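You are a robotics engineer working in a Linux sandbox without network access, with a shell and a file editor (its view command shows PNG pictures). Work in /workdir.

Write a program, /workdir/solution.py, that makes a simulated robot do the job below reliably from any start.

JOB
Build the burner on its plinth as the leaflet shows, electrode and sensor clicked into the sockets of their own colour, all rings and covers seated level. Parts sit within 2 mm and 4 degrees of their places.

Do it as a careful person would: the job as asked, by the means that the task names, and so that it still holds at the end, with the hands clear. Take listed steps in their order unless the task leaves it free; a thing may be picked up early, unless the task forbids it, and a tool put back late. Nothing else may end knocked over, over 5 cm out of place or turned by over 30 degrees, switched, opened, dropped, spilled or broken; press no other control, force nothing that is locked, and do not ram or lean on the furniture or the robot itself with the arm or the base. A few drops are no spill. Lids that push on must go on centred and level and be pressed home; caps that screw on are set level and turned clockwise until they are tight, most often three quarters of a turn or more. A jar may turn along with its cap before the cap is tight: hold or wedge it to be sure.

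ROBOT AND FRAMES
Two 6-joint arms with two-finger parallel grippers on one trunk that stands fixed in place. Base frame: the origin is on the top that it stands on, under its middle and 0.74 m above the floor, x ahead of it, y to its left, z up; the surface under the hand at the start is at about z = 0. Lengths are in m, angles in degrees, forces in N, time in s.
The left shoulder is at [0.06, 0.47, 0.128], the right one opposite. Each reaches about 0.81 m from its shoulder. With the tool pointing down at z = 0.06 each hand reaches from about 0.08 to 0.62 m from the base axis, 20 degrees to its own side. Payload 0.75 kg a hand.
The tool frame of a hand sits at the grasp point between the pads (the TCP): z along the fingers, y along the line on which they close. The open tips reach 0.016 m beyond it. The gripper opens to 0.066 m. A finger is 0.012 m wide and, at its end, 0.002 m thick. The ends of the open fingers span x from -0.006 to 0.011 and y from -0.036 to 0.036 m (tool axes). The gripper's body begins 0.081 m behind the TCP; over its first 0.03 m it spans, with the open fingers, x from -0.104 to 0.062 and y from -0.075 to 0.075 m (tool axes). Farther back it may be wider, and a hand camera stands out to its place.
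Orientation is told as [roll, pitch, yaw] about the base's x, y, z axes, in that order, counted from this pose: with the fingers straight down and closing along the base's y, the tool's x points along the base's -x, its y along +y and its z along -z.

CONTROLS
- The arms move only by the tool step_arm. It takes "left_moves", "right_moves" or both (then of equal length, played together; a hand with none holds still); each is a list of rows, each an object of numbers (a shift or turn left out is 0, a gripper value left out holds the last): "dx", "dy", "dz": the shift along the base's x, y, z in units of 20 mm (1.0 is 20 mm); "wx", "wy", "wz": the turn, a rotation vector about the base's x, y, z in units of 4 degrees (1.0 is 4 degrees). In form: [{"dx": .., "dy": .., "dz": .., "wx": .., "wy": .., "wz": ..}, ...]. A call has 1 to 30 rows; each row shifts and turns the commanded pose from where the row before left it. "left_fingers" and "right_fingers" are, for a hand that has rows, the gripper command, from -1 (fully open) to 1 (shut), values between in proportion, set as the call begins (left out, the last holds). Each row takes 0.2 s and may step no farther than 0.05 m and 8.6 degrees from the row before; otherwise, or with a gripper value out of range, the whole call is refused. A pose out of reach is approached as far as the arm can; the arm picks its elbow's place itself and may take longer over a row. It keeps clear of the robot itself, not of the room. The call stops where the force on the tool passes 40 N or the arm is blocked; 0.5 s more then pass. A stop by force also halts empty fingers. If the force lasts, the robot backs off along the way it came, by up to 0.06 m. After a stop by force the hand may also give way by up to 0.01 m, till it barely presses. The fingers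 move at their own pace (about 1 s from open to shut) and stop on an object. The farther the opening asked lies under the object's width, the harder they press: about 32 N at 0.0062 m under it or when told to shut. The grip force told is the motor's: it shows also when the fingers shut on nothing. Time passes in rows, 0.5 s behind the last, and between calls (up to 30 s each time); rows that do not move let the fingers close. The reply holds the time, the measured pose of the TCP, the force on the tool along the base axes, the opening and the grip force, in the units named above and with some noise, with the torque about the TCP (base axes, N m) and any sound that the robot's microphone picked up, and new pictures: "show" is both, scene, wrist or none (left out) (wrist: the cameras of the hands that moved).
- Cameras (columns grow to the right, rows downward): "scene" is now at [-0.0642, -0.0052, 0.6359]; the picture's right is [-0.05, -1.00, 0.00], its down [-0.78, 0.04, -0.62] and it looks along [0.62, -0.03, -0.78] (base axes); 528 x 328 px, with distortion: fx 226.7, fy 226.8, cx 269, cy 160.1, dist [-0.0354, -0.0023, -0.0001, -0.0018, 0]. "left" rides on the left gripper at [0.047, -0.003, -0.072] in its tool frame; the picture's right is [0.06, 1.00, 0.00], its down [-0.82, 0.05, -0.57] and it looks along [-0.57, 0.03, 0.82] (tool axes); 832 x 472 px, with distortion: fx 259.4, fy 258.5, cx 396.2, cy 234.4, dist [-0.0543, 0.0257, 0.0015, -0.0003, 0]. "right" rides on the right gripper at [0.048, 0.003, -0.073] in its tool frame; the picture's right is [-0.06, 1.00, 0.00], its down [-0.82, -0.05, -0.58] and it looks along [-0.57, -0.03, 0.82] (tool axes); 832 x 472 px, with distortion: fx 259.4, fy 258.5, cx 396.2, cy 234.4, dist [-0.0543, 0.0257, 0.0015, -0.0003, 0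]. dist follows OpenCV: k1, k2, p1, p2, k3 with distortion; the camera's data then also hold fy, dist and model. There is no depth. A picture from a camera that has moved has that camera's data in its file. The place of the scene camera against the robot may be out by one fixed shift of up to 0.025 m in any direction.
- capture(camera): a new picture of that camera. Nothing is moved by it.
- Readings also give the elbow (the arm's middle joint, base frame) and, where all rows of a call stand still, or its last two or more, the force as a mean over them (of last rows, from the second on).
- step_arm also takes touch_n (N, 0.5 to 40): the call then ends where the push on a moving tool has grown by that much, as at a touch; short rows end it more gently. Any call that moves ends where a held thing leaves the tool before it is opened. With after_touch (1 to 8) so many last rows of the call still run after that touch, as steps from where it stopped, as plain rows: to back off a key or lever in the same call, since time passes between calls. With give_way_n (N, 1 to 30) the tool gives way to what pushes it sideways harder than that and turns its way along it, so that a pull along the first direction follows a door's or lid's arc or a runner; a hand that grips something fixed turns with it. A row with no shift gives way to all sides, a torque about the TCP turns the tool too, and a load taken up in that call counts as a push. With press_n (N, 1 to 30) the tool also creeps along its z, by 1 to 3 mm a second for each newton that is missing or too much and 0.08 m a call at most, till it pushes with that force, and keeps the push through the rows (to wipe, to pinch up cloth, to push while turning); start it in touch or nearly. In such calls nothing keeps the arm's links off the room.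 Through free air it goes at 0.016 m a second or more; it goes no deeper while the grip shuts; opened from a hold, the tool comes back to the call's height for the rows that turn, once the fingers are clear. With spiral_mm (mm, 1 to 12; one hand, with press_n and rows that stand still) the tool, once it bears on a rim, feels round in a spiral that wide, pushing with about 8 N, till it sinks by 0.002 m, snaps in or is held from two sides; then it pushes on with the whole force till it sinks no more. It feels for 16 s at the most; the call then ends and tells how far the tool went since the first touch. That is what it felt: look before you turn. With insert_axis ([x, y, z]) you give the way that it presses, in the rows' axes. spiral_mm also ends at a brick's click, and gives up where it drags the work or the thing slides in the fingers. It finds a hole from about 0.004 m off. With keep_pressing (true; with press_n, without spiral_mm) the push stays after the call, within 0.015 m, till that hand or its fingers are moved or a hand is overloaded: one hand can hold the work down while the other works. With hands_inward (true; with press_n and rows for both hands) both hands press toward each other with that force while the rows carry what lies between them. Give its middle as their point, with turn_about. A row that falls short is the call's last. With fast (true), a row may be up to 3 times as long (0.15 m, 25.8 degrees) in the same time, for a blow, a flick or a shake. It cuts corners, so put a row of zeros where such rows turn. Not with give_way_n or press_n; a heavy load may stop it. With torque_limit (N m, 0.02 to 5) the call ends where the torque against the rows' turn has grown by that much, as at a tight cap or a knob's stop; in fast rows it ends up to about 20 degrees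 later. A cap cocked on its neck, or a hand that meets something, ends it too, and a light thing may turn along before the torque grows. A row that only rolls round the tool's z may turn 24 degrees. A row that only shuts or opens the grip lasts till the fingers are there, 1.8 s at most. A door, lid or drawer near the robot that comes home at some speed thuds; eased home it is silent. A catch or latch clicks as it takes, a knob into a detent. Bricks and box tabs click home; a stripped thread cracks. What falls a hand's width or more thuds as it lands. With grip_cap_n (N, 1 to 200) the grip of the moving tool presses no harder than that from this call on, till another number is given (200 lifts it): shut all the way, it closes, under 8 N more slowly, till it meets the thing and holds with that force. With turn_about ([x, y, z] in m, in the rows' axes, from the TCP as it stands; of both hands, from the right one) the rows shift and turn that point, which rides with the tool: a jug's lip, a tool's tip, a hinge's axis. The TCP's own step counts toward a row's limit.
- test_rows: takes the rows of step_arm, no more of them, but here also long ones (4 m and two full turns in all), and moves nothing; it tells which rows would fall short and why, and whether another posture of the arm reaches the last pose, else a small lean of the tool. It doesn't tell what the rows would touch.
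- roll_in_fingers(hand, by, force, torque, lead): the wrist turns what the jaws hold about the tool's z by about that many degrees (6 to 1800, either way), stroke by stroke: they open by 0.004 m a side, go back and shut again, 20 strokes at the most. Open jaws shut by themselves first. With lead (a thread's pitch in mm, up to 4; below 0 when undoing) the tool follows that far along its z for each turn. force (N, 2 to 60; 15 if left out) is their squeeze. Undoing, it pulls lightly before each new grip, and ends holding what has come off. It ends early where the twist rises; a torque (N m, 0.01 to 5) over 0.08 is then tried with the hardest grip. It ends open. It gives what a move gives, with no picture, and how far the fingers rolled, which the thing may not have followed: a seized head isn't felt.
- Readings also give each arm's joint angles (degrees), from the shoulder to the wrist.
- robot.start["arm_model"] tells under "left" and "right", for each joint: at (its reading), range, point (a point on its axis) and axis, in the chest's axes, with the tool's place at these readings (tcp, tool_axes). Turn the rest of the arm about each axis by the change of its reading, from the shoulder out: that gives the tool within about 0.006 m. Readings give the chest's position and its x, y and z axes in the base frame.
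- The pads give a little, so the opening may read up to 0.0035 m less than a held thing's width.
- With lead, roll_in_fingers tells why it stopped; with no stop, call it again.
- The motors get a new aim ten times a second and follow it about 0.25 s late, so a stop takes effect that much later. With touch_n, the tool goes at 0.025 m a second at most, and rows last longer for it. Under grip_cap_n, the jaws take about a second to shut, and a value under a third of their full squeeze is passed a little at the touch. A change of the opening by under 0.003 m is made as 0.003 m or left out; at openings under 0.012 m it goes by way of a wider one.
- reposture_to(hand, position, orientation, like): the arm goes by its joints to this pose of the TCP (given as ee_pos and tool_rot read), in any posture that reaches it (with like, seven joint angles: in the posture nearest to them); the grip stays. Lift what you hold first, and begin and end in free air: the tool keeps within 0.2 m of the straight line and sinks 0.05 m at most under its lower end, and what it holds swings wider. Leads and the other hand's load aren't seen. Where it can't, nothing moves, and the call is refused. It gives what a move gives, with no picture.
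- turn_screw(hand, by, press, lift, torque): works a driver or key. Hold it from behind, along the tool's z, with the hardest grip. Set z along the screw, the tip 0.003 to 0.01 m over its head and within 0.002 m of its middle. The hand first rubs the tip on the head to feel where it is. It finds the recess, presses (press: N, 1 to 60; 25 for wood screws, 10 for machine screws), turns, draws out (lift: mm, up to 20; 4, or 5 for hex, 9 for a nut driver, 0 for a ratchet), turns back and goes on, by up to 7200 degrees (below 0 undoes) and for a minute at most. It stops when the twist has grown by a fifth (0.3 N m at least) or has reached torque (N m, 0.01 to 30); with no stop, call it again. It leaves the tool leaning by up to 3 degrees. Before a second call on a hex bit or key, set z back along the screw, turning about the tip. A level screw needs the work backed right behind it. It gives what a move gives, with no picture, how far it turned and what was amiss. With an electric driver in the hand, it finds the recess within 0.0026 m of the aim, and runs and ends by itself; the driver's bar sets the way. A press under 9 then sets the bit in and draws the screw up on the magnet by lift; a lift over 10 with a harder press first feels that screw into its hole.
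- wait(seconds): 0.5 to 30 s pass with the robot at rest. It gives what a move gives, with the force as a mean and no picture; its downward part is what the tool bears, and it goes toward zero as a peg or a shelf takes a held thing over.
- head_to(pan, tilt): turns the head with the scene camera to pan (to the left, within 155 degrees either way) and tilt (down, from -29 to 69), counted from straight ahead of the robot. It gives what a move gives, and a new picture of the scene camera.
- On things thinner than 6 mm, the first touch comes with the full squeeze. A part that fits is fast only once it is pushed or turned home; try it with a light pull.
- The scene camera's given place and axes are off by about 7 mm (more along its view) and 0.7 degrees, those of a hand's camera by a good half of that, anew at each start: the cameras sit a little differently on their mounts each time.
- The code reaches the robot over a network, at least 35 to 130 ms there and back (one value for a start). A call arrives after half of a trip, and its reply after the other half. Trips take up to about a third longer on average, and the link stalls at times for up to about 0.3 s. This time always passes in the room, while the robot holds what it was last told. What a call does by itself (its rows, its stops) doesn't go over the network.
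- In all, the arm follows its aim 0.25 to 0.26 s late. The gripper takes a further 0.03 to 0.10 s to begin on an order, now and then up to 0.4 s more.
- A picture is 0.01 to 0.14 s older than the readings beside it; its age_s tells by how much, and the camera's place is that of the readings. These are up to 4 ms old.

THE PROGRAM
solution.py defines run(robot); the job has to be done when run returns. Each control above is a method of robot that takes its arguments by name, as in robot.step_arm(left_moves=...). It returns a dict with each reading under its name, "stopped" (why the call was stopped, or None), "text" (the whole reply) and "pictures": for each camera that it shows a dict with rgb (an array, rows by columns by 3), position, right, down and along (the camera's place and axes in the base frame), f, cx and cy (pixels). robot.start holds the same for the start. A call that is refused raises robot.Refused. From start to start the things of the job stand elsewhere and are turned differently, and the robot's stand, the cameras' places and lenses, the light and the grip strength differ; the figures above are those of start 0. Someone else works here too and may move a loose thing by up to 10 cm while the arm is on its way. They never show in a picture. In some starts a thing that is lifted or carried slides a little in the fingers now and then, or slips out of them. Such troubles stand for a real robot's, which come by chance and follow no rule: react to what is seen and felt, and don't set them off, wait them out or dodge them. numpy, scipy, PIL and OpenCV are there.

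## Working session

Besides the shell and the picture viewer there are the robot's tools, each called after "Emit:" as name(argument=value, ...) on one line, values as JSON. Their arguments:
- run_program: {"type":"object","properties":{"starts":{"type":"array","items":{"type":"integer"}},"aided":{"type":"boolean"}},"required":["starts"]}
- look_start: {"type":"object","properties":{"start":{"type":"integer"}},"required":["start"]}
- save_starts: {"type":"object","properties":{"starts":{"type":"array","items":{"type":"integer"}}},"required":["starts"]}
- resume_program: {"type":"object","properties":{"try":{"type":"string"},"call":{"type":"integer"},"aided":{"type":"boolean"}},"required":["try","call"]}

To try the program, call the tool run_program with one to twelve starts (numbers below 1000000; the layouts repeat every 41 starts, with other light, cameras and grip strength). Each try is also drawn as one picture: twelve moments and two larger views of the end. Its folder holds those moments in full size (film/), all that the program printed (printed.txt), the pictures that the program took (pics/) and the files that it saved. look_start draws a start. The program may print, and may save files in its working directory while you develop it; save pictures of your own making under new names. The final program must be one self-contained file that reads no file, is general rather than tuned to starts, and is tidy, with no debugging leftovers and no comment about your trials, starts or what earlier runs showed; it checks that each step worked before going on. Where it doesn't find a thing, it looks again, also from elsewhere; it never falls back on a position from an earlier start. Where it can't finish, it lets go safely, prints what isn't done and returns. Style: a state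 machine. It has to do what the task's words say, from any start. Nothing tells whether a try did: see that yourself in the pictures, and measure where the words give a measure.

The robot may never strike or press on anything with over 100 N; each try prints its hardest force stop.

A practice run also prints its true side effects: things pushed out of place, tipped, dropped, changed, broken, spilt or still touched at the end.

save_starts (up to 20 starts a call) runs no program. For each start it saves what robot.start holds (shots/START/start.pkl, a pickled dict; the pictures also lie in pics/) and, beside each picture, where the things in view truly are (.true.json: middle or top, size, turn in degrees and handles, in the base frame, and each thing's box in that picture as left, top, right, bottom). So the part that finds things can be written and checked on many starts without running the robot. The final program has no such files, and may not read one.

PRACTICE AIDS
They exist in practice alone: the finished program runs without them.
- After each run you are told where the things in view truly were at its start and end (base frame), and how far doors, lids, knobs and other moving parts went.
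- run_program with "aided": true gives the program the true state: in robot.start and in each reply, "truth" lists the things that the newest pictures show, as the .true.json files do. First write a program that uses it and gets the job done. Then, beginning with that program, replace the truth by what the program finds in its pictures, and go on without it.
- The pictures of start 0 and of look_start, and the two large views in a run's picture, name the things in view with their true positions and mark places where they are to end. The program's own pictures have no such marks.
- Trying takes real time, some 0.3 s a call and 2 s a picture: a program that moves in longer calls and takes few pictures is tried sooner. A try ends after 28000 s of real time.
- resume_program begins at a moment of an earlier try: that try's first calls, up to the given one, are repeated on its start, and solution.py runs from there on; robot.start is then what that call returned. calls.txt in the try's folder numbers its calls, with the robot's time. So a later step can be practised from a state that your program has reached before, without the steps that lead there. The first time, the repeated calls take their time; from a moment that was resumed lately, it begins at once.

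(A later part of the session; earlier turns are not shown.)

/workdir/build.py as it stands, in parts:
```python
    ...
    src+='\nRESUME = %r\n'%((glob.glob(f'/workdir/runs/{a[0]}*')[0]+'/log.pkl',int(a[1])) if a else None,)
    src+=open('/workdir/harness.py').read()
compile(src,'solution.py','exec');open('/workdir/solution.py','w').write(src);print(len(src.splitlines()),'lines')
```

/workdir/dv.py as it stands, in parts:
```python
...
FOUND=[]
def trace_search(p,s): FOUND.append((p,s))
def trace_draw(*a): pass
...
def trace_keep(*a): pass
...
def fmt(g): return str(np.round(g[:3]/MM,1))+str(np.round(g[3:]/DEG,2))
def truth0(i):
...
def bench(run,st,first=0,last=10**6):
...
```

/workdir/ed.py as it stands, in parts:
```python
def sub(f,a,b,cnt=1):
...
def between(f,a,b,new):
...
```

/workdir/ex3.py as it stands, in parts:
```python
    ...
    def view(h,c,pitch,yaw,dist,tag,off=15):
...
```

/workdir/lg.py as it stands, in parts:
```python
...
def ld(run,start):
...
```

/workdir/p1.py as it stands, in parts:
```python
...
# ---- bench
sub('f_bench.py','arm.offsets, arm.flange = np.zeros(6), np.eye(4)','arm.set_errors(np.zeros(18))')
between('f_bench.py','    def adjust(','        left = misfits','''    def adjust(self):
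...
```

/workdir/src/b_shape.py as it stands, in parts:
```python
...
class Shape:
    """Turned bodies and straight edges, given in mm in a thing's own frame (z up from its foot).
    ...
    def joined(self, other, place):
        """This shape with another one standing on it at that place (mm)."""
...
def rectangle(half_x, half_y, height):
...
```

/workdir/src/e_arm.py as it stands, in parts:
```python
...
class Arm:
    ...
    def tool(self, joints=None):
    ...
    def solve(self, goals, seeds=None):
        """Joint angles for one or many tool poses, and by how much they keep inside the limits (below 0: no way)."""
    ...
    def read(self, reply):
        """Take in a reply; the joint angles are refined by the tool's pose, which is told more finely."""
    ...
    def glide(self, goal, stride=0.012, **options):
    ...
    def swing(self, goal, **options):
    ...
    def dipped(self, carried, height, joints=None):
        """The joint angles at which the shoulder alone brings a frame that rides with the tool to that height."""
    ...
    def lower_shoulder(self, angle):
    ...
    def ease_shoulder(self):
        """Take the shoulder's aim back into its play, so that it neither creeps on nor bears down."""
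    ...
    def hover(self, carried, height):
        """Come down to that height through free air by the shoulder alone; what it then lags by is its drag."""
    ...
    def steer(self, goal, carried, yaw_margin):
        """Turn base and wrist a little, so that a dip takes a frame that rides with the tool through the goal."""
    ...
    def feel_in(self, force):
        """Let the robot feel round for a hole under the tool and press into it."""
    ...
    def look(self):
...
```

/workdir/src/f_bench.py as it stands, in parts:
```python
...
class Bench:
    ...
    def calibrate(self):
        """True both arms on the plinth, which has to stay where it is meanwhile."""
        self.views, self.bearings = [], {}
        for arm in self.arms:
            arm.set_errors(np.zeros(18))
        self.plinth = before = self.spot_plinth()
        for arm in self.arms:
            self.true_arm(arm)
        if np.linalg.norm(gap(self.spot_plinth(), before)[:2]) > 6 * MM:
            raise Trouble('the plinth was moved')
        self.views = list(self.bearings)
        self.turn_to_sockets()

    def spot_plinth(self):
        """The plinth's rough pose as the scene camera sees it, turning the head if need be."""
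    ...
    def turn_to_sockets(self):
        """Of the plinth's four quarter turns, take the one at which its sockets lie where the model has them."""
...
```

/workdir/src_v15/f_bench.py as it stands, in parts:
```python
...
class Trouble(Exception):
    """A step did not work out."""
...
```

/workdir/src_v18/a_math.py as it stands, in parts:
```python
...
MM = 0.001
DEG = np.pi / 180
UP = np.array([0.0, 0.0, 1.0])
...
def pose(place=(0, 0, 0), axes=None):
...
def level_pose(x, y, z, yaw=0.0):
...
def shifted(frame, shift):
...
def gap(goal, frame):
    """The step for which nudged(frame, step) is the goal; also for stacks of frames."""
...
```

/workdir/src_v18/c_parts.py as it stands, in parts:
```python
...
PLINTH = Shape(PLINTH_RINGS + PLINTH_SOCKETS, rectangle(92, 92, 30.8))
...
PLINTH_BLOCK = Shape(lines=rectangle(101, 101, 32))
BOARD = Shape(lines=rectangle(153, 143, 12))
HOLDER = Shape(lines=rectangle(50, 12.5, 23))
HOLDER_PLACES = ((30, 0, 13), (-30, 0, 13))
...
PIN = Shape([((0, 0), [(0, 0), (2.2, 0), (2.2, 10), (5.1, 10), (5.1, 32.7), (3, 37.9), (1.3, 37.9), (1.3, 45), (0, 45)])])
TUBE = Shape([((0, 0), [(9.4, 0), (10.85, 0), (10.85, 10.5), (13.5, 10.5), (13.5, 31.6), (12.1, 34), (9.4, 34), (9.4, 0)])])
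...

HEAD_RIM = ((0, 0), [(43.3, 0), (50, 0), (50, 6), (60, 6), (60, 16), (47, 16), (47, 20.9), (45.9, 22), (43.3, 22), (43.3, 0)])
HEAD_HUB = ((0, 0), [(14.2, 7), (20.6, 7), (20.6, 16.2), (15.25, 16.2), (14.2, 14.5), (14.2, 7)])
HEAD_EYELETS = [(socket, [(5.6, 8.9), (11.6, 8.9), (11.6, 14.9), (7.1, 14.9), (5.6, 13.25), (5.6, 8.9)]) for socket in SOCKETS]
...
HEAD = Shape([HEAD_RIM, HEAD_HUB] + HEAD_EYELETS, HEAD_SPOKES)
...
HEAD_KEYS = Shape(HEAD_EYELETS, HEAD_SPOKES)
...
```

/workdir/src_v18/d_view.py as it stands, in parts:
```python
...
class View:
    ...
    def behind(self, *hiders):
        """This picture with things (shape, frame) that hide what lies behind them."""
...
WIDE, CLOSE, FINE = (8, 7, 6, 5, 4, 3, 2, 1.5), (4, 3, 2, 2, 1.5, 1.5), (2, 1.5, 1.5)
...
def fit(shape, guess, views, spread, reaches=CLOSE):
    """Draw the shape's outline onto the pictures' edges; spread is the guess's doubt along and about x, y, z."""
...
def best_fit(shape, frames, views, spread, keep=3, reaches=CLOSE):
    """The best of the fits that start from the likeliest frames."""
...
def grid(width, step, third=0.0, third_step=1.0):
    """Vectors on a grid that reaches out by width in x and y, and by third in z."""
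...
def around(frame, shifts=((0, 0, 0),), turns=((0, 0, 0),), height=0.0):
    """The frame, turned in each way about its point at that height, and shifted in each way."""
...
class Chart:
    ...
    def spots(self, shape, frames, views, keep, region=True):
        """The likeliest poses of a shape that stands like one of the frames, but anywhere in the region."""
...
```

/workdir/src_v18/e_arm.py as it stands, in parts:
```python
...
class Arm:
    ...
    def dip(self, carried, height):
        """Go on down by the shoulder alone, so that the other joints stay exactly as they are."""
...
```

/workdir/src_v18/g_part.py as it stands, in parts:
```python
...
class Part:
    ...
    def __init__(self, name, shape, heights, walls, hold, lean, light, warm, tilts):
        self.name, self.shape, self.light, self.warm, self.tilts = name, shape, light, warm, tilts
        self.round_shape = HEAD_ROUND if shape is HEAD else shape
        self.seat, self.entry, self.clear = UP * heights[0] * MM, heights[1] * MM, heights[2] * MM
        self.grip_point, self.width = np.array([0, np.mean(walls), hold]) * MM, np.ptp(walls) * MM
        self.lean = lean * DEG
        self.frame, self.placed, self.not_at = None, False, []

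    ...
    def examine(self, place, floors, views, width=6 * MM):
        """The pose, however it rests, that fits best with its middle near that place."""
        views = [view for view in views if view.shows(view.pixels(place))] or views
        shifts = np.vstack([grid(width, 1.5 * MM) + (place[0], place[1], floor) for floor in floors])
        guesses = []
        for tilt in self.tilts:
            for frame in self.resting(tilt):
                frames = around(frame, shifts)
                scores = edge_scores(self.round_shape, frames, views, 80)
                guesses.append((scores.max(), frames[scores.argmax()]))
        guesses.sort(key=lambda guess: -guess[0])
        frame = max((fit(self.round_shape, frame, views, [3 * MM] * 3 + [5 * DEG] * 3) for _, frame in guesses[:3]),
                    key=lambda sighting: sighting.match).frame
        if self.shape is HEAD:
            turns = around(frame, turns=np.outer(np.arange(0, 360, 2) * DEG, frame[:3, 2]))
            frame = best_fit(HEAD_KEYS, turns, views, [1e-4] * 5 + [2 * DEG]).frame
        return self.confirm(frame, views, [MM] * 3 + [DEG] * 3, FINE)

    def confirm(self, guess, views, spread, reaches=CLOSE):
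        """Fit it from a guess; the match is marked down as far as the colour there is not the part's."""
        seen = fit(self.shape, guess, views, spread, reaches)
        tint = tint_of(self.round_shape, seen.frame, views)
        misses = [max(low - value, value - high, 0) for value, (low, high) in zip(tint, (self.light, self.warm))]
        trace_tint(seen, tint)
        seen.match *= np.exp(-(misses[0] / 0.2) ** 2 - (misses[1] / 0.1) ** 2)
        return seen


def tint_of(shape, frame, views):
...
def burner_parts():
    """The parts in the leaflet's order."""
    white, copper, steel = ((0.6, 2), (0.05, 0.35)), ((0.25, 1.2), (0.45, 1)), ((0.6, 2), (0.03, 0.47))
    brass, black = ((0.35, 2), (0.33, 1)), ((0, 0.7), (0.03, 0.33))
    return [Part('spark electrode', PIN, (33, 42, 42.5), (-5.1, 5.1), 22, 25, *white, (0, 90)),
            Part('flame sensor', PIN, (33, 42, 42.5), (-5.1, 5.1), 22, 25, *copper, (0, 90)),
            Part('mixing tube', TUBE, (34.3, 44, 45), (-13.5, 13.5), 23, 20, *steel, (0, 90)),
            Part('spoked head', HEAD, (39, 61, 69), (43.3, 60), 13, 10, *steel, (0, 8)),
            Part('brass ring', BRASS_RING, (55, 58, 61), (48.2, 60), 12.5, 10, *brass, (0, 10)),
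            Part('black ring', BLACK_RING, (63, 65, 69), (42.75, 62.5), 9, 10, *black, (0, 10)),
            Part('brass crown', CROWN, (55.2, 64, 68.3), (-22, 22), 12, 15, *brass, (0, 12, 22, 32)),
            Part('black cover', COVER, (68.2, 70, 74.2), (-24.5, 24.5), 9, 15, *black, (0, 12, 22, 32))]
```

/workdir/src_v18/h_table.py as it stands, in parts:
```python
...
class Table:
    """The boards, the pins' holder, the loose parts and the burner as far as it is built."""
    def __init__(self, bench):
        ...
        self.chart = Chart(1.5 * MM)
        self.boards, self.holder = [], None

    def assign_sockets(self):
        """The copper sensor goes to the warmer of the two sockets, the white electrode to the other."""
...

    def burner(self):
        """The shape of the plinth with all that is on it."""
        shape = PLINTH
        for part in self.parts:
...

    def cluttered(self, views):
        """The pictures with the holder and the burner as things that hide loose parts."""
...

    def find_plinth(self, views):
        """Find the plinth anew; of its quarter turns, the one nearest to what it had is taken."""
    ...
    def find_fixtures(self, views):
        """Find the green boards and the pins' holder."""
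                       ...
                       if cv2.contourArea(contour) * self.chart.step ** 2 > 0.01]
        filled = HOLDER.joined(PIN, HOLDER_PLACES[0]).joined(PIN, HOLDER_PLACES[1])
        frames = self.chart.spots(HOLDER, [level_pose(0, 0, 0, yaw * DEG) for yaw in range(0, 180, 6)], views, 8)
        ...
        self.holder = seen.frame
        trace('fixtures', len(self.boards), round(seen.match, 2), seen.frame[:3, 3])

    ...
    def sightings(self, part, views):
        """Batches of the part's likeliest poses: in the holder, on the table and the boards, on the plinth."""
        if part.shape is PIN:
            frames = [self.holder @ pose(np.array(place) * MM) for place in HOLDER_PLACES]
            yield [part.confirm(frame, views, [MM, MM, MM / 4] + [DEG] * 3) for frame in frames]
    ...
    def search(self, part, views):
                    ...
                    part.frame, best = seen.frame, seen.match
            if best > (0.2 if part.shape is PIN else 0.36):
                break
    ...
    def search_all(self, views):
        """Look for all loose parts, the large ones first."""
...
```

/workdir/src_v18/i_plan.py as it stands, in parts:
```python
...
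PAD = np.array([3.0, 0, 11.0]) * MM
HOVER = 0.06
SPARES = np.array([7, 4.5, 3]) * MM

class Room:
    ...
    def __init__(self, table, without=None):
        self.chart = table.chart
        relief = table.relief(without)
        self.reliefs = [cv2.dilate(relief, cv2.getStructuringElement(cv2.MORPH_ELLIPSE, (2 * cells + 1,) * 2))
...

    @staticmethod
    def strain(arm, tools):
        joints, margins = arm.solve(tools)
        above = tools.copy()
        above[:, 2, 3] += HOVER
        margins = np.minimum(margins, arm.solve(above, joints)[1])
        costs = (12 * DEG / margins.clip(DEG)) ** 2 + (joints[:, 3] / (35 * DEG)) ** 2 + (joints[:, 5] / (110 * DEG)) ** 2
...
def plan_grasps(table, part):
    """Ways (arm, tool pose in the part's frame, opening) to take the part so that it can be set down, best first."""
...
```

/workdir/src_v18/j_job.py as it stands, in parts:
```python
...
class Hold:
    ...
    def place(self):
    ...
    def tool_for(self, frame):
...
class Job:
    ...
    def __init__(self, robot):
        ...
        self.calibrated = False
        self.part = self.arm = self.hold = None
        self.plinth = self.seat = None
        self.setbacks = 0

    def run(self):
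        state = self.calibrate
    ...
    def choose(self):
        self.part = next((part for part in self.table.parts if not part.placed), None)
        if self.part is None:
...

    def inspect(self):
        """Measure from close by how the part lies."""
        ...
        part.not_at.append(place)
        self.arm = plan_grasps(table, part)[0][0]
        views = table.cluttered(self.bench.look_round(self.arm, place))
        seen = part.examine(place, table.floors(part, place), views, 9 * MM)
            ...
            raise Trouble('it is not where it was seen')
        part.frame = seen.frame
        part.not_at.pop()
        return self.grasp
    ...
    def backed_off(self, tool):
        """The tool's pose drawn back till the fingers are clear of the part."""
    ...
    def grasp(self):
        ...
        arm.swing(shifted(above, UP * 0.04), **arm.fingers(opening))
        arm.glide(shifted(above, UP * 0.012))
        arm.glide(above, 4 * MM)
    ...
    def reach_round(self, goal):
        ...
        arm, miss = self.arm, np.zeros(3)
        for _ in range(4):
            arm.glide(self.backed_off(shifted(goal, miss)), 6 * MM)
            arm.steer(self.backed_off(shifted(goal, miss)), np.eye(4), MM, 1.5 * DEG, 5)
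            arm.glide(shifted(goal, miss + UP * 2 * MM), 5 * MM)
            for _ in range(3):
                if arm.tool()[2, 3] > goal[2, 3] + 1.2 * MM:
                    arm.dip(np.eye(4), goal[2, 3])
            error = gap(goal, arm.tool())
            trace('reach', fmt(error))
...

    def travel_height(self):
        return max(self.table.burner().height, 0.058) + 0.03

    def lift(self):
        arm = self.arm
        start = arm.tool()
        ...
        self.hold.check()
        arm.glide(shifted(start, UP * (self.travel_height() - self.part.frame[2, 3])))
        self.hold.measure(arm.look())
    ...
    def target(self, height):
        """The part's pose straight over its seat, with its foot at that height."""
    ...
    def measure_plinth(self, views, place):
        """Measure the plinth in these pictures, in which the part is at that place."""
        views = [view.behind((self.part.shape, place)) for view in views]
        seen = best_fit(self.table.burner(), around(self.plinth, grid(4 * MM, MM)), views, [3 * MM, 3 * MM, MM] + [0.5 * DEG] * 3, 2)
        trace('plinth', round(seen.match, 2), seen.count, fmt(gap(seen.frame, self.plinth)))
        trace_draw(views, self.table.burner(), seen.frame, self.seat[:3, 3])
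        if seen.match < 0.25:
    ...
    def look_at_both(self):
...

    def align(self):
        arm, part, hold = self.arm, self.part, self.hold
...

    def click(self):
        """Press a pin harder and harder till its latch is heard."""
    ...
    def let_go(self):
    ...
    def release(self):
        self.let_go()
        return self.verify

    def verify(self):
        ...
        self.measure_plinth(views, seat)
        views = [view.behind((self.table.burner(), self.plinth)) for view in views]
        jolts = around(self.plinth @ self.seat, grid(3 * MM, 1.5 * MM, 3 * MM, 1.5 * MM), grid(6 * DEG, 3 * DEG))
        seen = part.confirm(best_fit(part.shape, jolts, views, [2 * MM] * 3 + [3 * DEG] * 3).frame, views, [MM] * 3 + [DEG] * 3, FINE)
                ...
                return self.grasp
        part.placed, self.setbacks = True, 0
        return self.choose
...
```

```bash
cd /workdir && cat > p3.py <<'EOF'
from ed import *
between('c_parts.py','COVER =','\nHEAD_RIM','''COVER = Shape([((0, 0), [(0, 0), (13.1, 0), (13.1, 6.3), (24.5, 6.3), (24.5, 12.6), (0, 15)])], smooth=True)
''')
sub('c_parts.py','''BOARD = Shape(lines=rectangle(153, 143, 12))
''','')
# ---- parts
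between('g_part.py','        guesses.sort(','    def confirm(','''        guesses.sort(key=lambda guess: -guess[0])
        frame = max((self.settle(self.round_shape, frame, views, 5 * DEG) for _, frame in guesses[:3]),
                    key=lambda sighting: sighting.match).frame
        if self.shape is HEAD:
            turns = around(frame, turns=np.outer(np.arange(0, 360, 2) * DEG, frame[:3, 2]))
            frame = best_fit(HEAD_KEYS, turns, views, [1e-4] * 5 + [2 * DEG]).frame
        return self.confirm(frame, views, [MM] * 3 + [DEG] * 3, FINE)

    @staticmethod
    def settle(shape, guess, views, tilt):
        """The best fit within a few millimetres of a guess whose tilt is that doubtful."""
        jolts = around(guess, grid(2.4 * MM, 0.8 * MM, 3 * MM, 1.5 * MM))
        return best_fit(shape, jolts, views, [2 * MM] * 3 + [tilt] * 3, 2, CLOSE[1:])

    def refine(self, guess, views):
        return self.confirm(self.settle(self.shape, guess, views, DEG).frame, views, [MM] * 3 + [DEG] * 3, FINE)

''')
sub('g_part.py','((0.6, 2), (0.03, 0.47))','((0.6, 2), (0.03, 0.47))\n    mirror = ((0.6, 2), (0.03, 0.62))')
sub('g_part.py','PIN, (33, 42, 42.5)','PIN, (32.4, 42, 42.5)',2)
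sub('g_part.py','(34.3, 44, 45), (-13.5, 13.5), 23, 20, *steel','(32.7, 44, 45), (-13.5, 13.5), 23, 20, *mirror')
sub('g_part.py','(68.2, 70, 74.2)','(67.6, 70, 74.2)')
# ---- table
sub('h_table.py','self.boards, self.holder = [], None','self.boards, self.holder, self.stages = [], None, []')
between('h_table.py','''
    def burner(self):''','    def cluttered','''        self.stages = [PLINTH]
        for part in self.parts:
            self.stages.append(self.stages[-1].joined(part.shape, part.seat / MM))

    def next_part(self):
        return next((part for part in self.parts if not part.placed), None)

    def burner(self):
        """The shape of the plinth with all that is on it."""
        return self.stages[sum(part.placed for part in self.parts)]

    def core(self):
        """The same without the rings and covers, which have some play."""
        return self.stages[sum(part.placed for part in self.parts[:4])]

''')
sub('h_table.py','''        if part.shape is PIN:
            frames = [self.holder''','''        if part is self.next_part():
            yield [part.refine(self.bench.plinth @ pose(part.seat), [view.behind((self.burner(), self.bench.plinth)) for view in views])]
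        if part.shape is PIN:
            frames = [self.holder''')
sub('h_table.py','if best > (0.2 if part.shape is PIN else 0.36):','if best > (0.3 if part.shape is PIN else 0.4):')
sub('h_table.py','''poses: in the holder, on''','''poses: on its seat, in the holder, on''')
between('h_table.py','        filled = HOLDER','        trace(\'fixtures','''        if not self.parts[1].placed:
            self.find_holder(views)

    def find_holder(self, views):
        filled = HOLDER.joined(PIN, HOLDER_PLACES[0]).joined(PIN, HOLDER_PLACES[1])
        frames = self.chart.spots(HOLDER, [level_pose(0, 0, 0, yaw * DEG) for yaw in range(0, 180, 6)], views, 8)
        frames += [] if self.holder is None else [self.holder]
        seen = max((fit(filled, frame, views, [5 * MM, 5 * MM, MM, 0.2 * DEG, 0.2 * DEG, 3 * DEG]) for frame in frames),
                   key=lambda sighting: sighting.match)
        self.holder = seen.frame
''')
sub('i_plan.py','HOVER = 0.06\n','')
sub('i_plan.py','''        self.chart = table.chart
''','''        self.chart, self.travel_height = table.chart, table.travel_height()
''')
sub('i_plan.py','''    @staticmethod
    def strain(arm, tools):
        joints, margins = arm.solve(tools)
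        above = tools.copy()
        above[:, 2, 3] += HOVER
''','''    def strain(self, arm, tools):
        joints, margins = arm.solve(tools)
        above = tools.copy()
        above[:, 2, 3] = self.travel_height + 0.035
''')
sub('h_table.py','''    def cluttered''','''    def travel_height(self):
        """The height at which a part's foot passes over everything."""
        return max(self.burner().height, 0.058) + 0.025

    def cluttered''')
# ---- job
between('j_job.py','    def travel_height(','    def lift(','')
s=open('src/j_job.py').read().replace('self.travel_height()','self.table.travel_height()');open('src/j_job.py','w').write(s)
sub('j_job.py','''            self.hold = None
        views = []
''','''            self.hold = None
        if self.hold and self.arm.latched:
            return self.release
        views = []
''')
between('j_job.py','        self.part = next((part','    def inspect(','''        part = self.part = self.table.next_part()
        if part is None:
            return self.finish
        if part.frame is None:
            part.not_at.clear()
            raise Trouble('it was not found')
        self.arm = plan_grasps(self.table, part)[0][0]
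        self.plinth, self.seat = self.bench.plinth, pose(part.seat)
        on_seat = np.linalg.norm(self.offset(part.frame)[:3]) < 4 * MM
        return self.verify if on_seat else self.inspect

''')
sub('j_job.py','''        self.arm = plan_grasps(table, part)[0][0]
        views = table.cl''','''        views = table.cl''')
between('j_job.py','        arm.glide(shifted(above, UP * 0.012))','        part.frame = seen.frame\n        self.reach_round','''        views = [arm.look()]
        arm.glide(above, 6 * MM)
        views = self.table.cluttered(views + [arm.look()])
        seen = part.refine(part.frame, views)
        last = part.confirm(seen.frame, views[1:], [0.3 * MM] * 3 + [0.3 * DEG] * 3, FINE)
        trace('last look', round(seen.match, 2), round(last.match, 2), seen.tint, fmt(gap(seen.frame, part.frame)))
        trace_draw(views, part.shape, seen.frame)
        if min(seen.match, last.match) < 0.22:
            raise Trouble('it was moved')
''')
between('j_job.py','        for _ in range(4):\n            arm.glide(self.backed_off(shifted','            error = gap(goal','''        for _ in range(4):
            arm.glide(self.backed_off(shifted(goal, miss)), 6 * MM)
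            arm.glide(shifted(goal, miss + UP * MM), 5 * MM)
            if arm.tool()[2, 3] < goal[2, 3] + 6 * MM:
                arm.hover(np.eye(4), goal[2, 3])
''')
sub('j_job.py','''        views = [view.behind((self.part.shape, place)) for view in views]
        seen = best_fit(self.table.burner(), around(self.plinth, grid(4 * MM, MM)), views, [3 * MM, 3 * MM, MM] + [0.5 * DEG] * 3, 2)''','''        views = [view.behind((self.part.shape, place), (self.table.burner(), self.plinth)) for view in views]
        seen = best_fit(self.table.core(), around(self.plinth, grid(5 * MM, MM)), views, [3 * MM, 3 * MM, MM] + [0.5 * DEG] * 3, 2)''')
sub('j_job.py','trace_draw(views, self.table.burner(), seen','trace_draw(views, self.table.core(), seen')
between('j_job.py','    def align(','    def click(','''    def steer(self, height):
        self.arm.steer(self.target(height), self.hold.frame, (1.2 if self.part.shape is HEAD else 6) * DEG)

    def align(self):
        """Come down to just over the part's place, and centre it there."""
        arm, part, hold = self.arm, self.part, self.hold
        entering = arm.solve(hold.tool_for(self.target(part.entry)), arm.joints)[0]
        for height in (30 * MM, 17 * MM):
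            arm.glide(arm.tool(arm.dipped(hold.frame, part.clear + height, entering)), 6 * MM)
        arm.hover(hold.frame, self.target(part.clear + 6 * MM)[2, 3])
        arm.ease_shoulder()
        self.look_at_both()
        for _ in range(2):
            self.steer(part.entry)
            expected = self.offset(hold.place())
            self.look_at_both()
            if np.linalg.norm((self.offset(hold.place()) - expected)[:2]) < 0.6 * MM:
                break
        trace('aligned', fmt(self.offset(hold.place())))
        return self.insert

    def left_to_go(self):
        return self.offset(self.hold.place())[2]

    def insert(self):
        arm, part, hold = self.arm, self.part, self.hold
        home = self.target(part.seat[2] - 3 * MM)
        if part.shape is HEAD:
            arm.dip(hold.frame, self.target(part.entry - 4 * MM)[2, 3])
            trace('dipped', fmt(self.offset(hold.place())), arm.force)
            arm.glide(hold.tool_for(home), 2 * MM, in_touch=True)
        else:
            arm.dip(hold.frame, home[2, 3])
        trace('inserted', fmt(self.offset(hold.place())), arm.force)
        if self.left_to_go() > 3.5 * MM and part.shape in (PIN, TUBE):
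            arm.feel_in(14 if part.shape is PIN else 8)
            trace('felt', fmt(self.offset(hold.place())), arm.force)
        for _ in range(2):
            if MM < self.left_to_go() < 10 * MM and not arm.latched:
                arm.lower_shoulder(0.45 * DEG)
                trace('nudged', fmt(self.offset(hold.place())), arm.force)
        if part.shape is PIN:
            return self.click if arm.latched or self.left_to_go() < 5 * MM else self.withdraw
        return self.centre

    def is_down(self, offset, slack=0.0):
        return offset[2] < 1.7 * MM + slack and np.hypot(*offset[3:5]) * self.part.shape.radius < 2.5 * MM + slack

    def centre(self):
        """See that the part is down, and centre it within its play."""
        self.arm.ease_shoulder()
        self.look_at_both()
        offset = self.offset(self.hold.place())
        trace('in', fmt(offset))
        if not self.is_down(offset, MM):
            return self.withdraw
        if self.part.loose and np.hypot(*offset[:2]) > 0.8 * MM:
            self.steer(self.part.seat[2] + offset[2])
        return self.release

''')
sub('j_job.py','''        self.let_go()
        return self.verify
''','''        self.part.placed = self.part.shape is PIN
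        self.let_go()
        return self.verify
''')
between('j_job.py','''        views = [view.behind((self.table.burner(), self.plinth)) for view in views]
        jolts''','        part.placed, self.setbacks','''        if not part.placed:
            views = [view.behind((self.table.burner(), self.plinth)) for view in views]
            jolts = around(self.plinth @ self.seat, grid(3 * MM, 1.5 * MM, 3 * MM, 1.5 * MM), grid(6 * DEG, 3 * DEG))
            seen = part.confirm(best_fit(part.shape, jolts, views, [2 * MM] * 3 + [3 * DEG] * 3).frame, views, [MM] * 3 + [DEG] * 3, FINE)
            offset = self.offset(seen.frame)
            level = fit(part.shape, self.plinth @ shifted(self.seat, offset[:3]), views, [MM] * 3 + [0.2 * DEG] * 3)
            aside = np.hypot(*self.offset(level.frame)[:2])
            trace('verify', round(seen.match, 2), seen.tint, fmt(offset), 'level', round(level.match, 2), self.offset(level.frame)[:3] / MM)
            trace_draw(views, part.shape, seen.frame)
            part.frame = seen.frame
            if seen.match < 0.25:
                raise Trouble('it is not on its seat')
            if part.shape is PIN or not self.is_down(offset) or aside > (1.5 + 0.1 * self.setbacks) * MM:
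                self.setbacks += 1
                if self.setbacks > self.MOST_SETBACKS:
                    raise Trouble('it does not sit well')
                return self.grasp
''')
sub('j_job.py','''            for height in (self.table.travel_height(), 0.03, 0.015):
                arm.swing(hold.tool_for(shifted(hold.taken_from, UP * height)))
            arm.steer(shifted(hold.taken_from, UP * 5 * MM), hold.frame)
''','''            for height in (self.table.travel_height(), 0.04, 0.025):
                arm.swing(hold.tool_for(shifted(hold.taken_from, UP * height)))
            arm.hover(hold.frame, hold.taken_from[2, 3] + 0.015)
            arm.steer(shifted(hold.taken_from, UP * 5 * MM), hold.frame, 6 * DEG)
''')
sub('g_part.py','''        self.round_shape =''','''        self.loose = shape not in (PIN, TUBE, HEAD)
        self.round_shape =''')
sub('f_bench.py','''        self.turn_to_sockets()
''','''        self.turn_to_sockets()
        trace_keep(self)
''')
s=open('harness.py').read()
s=s.replace("def trace_search","def trace_keep(b): pickle.dump(([(a.errors, a.mount) for a in b.arms], b.plinth), open('cal.pkl', 'wb'))\ndef trace_search");open('harness.py','w').write(s)
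EOF
python3 p3.py && python3 build.py dev && cat > t28.py <<'EOF'
# replay a logged run through the new code up to the first difference
from dv import *
import builtins
run,st,last=map(int,sys.argv[1:4]);L=ld(run,st)
for f in sorted(glob.glob('/workdir/src/*.py')): exec(compile(open(f).read(),f,'exec'))
def trace(*a): print(*[str(x)[:150] for x in a])
b,V,L=bench(run,st,45,last);tb=Table(b);b.views=V;tb.assign_sockets();t=time.time()
tb.find_plinth(V);tb.find_fixtures(V);tb.search_all(V);print(time.time()-t)
T=truth0(st);print({k:v['centre'] for k,v in T.items() if 'board' not in k})
EOF
python3 t28.py 18 6 70 & python3 t28.py 18 34 70 > o1.txt; wait; cat o1.txt
```

```text
1705 linesTraceback (most recent call last):
Traceback (most recent call last):
  File "/workdir/t28.py", line 7, in <module>
    b,V,L=bench(run,st,45,last);tb=Table(b);b.views=V;tb.assign_sockets();t=time.time()
          ~~~~~^^^^^^^^^^^^^^^^
  File "/workdir/dv.py", line 41, in bench
    L=ld(run,st);b=Bench(Fake(L))
  File "/workdir/lg.py", line 29, in ld
    d=f'/workdir/runs/{int(run):03d}_start{start}';L=pickle.load(open(d+'/log.pkl','rb'))
                       ~~~^^^^^
TypeError: int() argument must be a string, a bytes-like object or a real number, not 'function'
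  File "/workdir/t28.py", line 7, in <module>
    b,V,L=bench(run,st,45,last);tb=Table(b);b.views=V;tb.assign_sockets();t=time.time()
          ~~~~~^^^^^^^^^^^^^^^^
  File "/workdir/dv.py", line 41, in bench
    L=ld(run,st);b=Bench(Fake(L))
  File "/workdir/lg.py", line 29, in ld
    d=f'/workdir/runs/{int(run):03d}_start{start}';L=pickle.load(open(d+'/log.pkl','rb'))
                       ~~~^^^^^
TypeError: int() argument must be a string, a bytes-like object or a real number, not 'function'
```

```bash
cd /workdir && cat > t28.py <<'EOF'
from dv import *
import dv
rn,st,first,last=map(int,sys.argv[1:5])
def trace(*a): print(*[str(x)[:150] for x in a])
dv.trace=trace
b,V,L=bench(rn,st,first,last);tb=Table(b);b.views=V;tb.assign_sockets();t=time.time()
for p in tb.parts[:int(sys.argv[5]) if len(sys.argv)>5 else 0]: p.placed=True
tb.find_plinth(V);tb.find_fixtures(V);tb.search_all(V);print(time.time()-t)
T=truth0(st%41);print({k:v['centre'] for k,v in T.items() if 'board' not in k})
EOF
python3 t28.py 18 6 45 70 & python3 t28.py 18 34 45 70 > o1.txt; wait; cat o1.txt
```

```text
sockets [0.11 0.44]
find plinth 0.48 [-0.9 -0.3  0.7][ 0.12  0.11 -0.01]
fixtures 3 0.4 [ 0.41 -0.43 -0.  ]
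search black ring 0.59 (array([ 0.35, -0.34,  0.02]), 0)
search spoked head 0.42 (array([0.42, 0.15, 0.02]), 0)
search brass ring 0.5 (array([0.33, 0.36, 0.02]), 11)
search black cover 0.76 (array([ 0.17, -0.29,  0.01]), 15)
search brass crown 0.45 (array([ 0.4 , -0.51,  0.01]), 17)
search mixing tube 0.34 (array([0.22, 0.08, 0.03]), 4)
search spark electrode 0.4 (array([ 0.44, -0.43,  0.04]), 1)
search flame sensor 0.33 (array([ 0.38, -0.43,  0.03]), 1)
47.61824870109558
{'burner plinth': [0.303, -0.061, 0.023], 'mixing tube': [0.212, 0.082, 0.029], 'spoked burner head': [0.41, 0.15, 0.023], 'brass flame ring': [0.324, 0.361, 0.018], 'black cover ring': [0.344, -0.333, 0.019], 'small brass crown': [0.397, -0.506, 0.016], 'small black cover': [0.169, -0.291, 0.01], 'flame sensor': [0.373, -0.428, 0.036]}
sockets [0.14 0.53]
find plinth 0.53 [-0.   0.2 -0.2][ 0.01 -0.07  0.07]
fixtures 3 0.5 [ 0.41 -0.39 -0.  ]
search black ring 0.64 (array([ 0.38, -0.28,  0.02]), 1)
search spoked head 0.52 (array([0.41, 0.2 , 0.02]), 0)
search brass ring 0.51 (array([0.35, 0.41, 0.02]), 11)
search black cover 0.88 (array([ 0.15, -0.27,  0.01]), 2)
search brass crown 0.58 (array([ 0.47, -0.47,  0.01]), 2)
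search mixing tube 0.49 (array([0.15, 0.09, 0.02]), 2)
search spark electrode 0.43 (array([ 0.44, -0.39,  0.03]), 0)
search flame sensor 0.46 (array([ 0.38, -0.39,  0.03]), 1)
25.80499029159546
{'burner plinth': [0.3, -0.02, 0.023], 'mixing tube': [0.152, 0.089, 0.017], 'spoked burner head': [0.41, 0.2, 0.023], 'brass flame ring': [0.351, 0.407, 0.018], 'black cover ring': [0.38, -0.277, 0.019], 'small brass crown': [0.464, -0.467, 0.01], 'small black cover': [0.152, -0.268, 0.008], 'spark electrode': [0.435, -0.385, 0.036], 'flame sensor': [0.375, -0.385, 0.036], 'burner leaflet': [0.613, -0.035, 0.133]}
```

```bash
cd /workdir && python3 build.py dev && (nohup sh -c 'for i in 1 2 3; do sleep 120; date; free -m | head -2; ps aux --sort=-rss | head -4 | cut -c1-150; done' > mon.txt 2>&1 &)
```

```text
1705 lines
```

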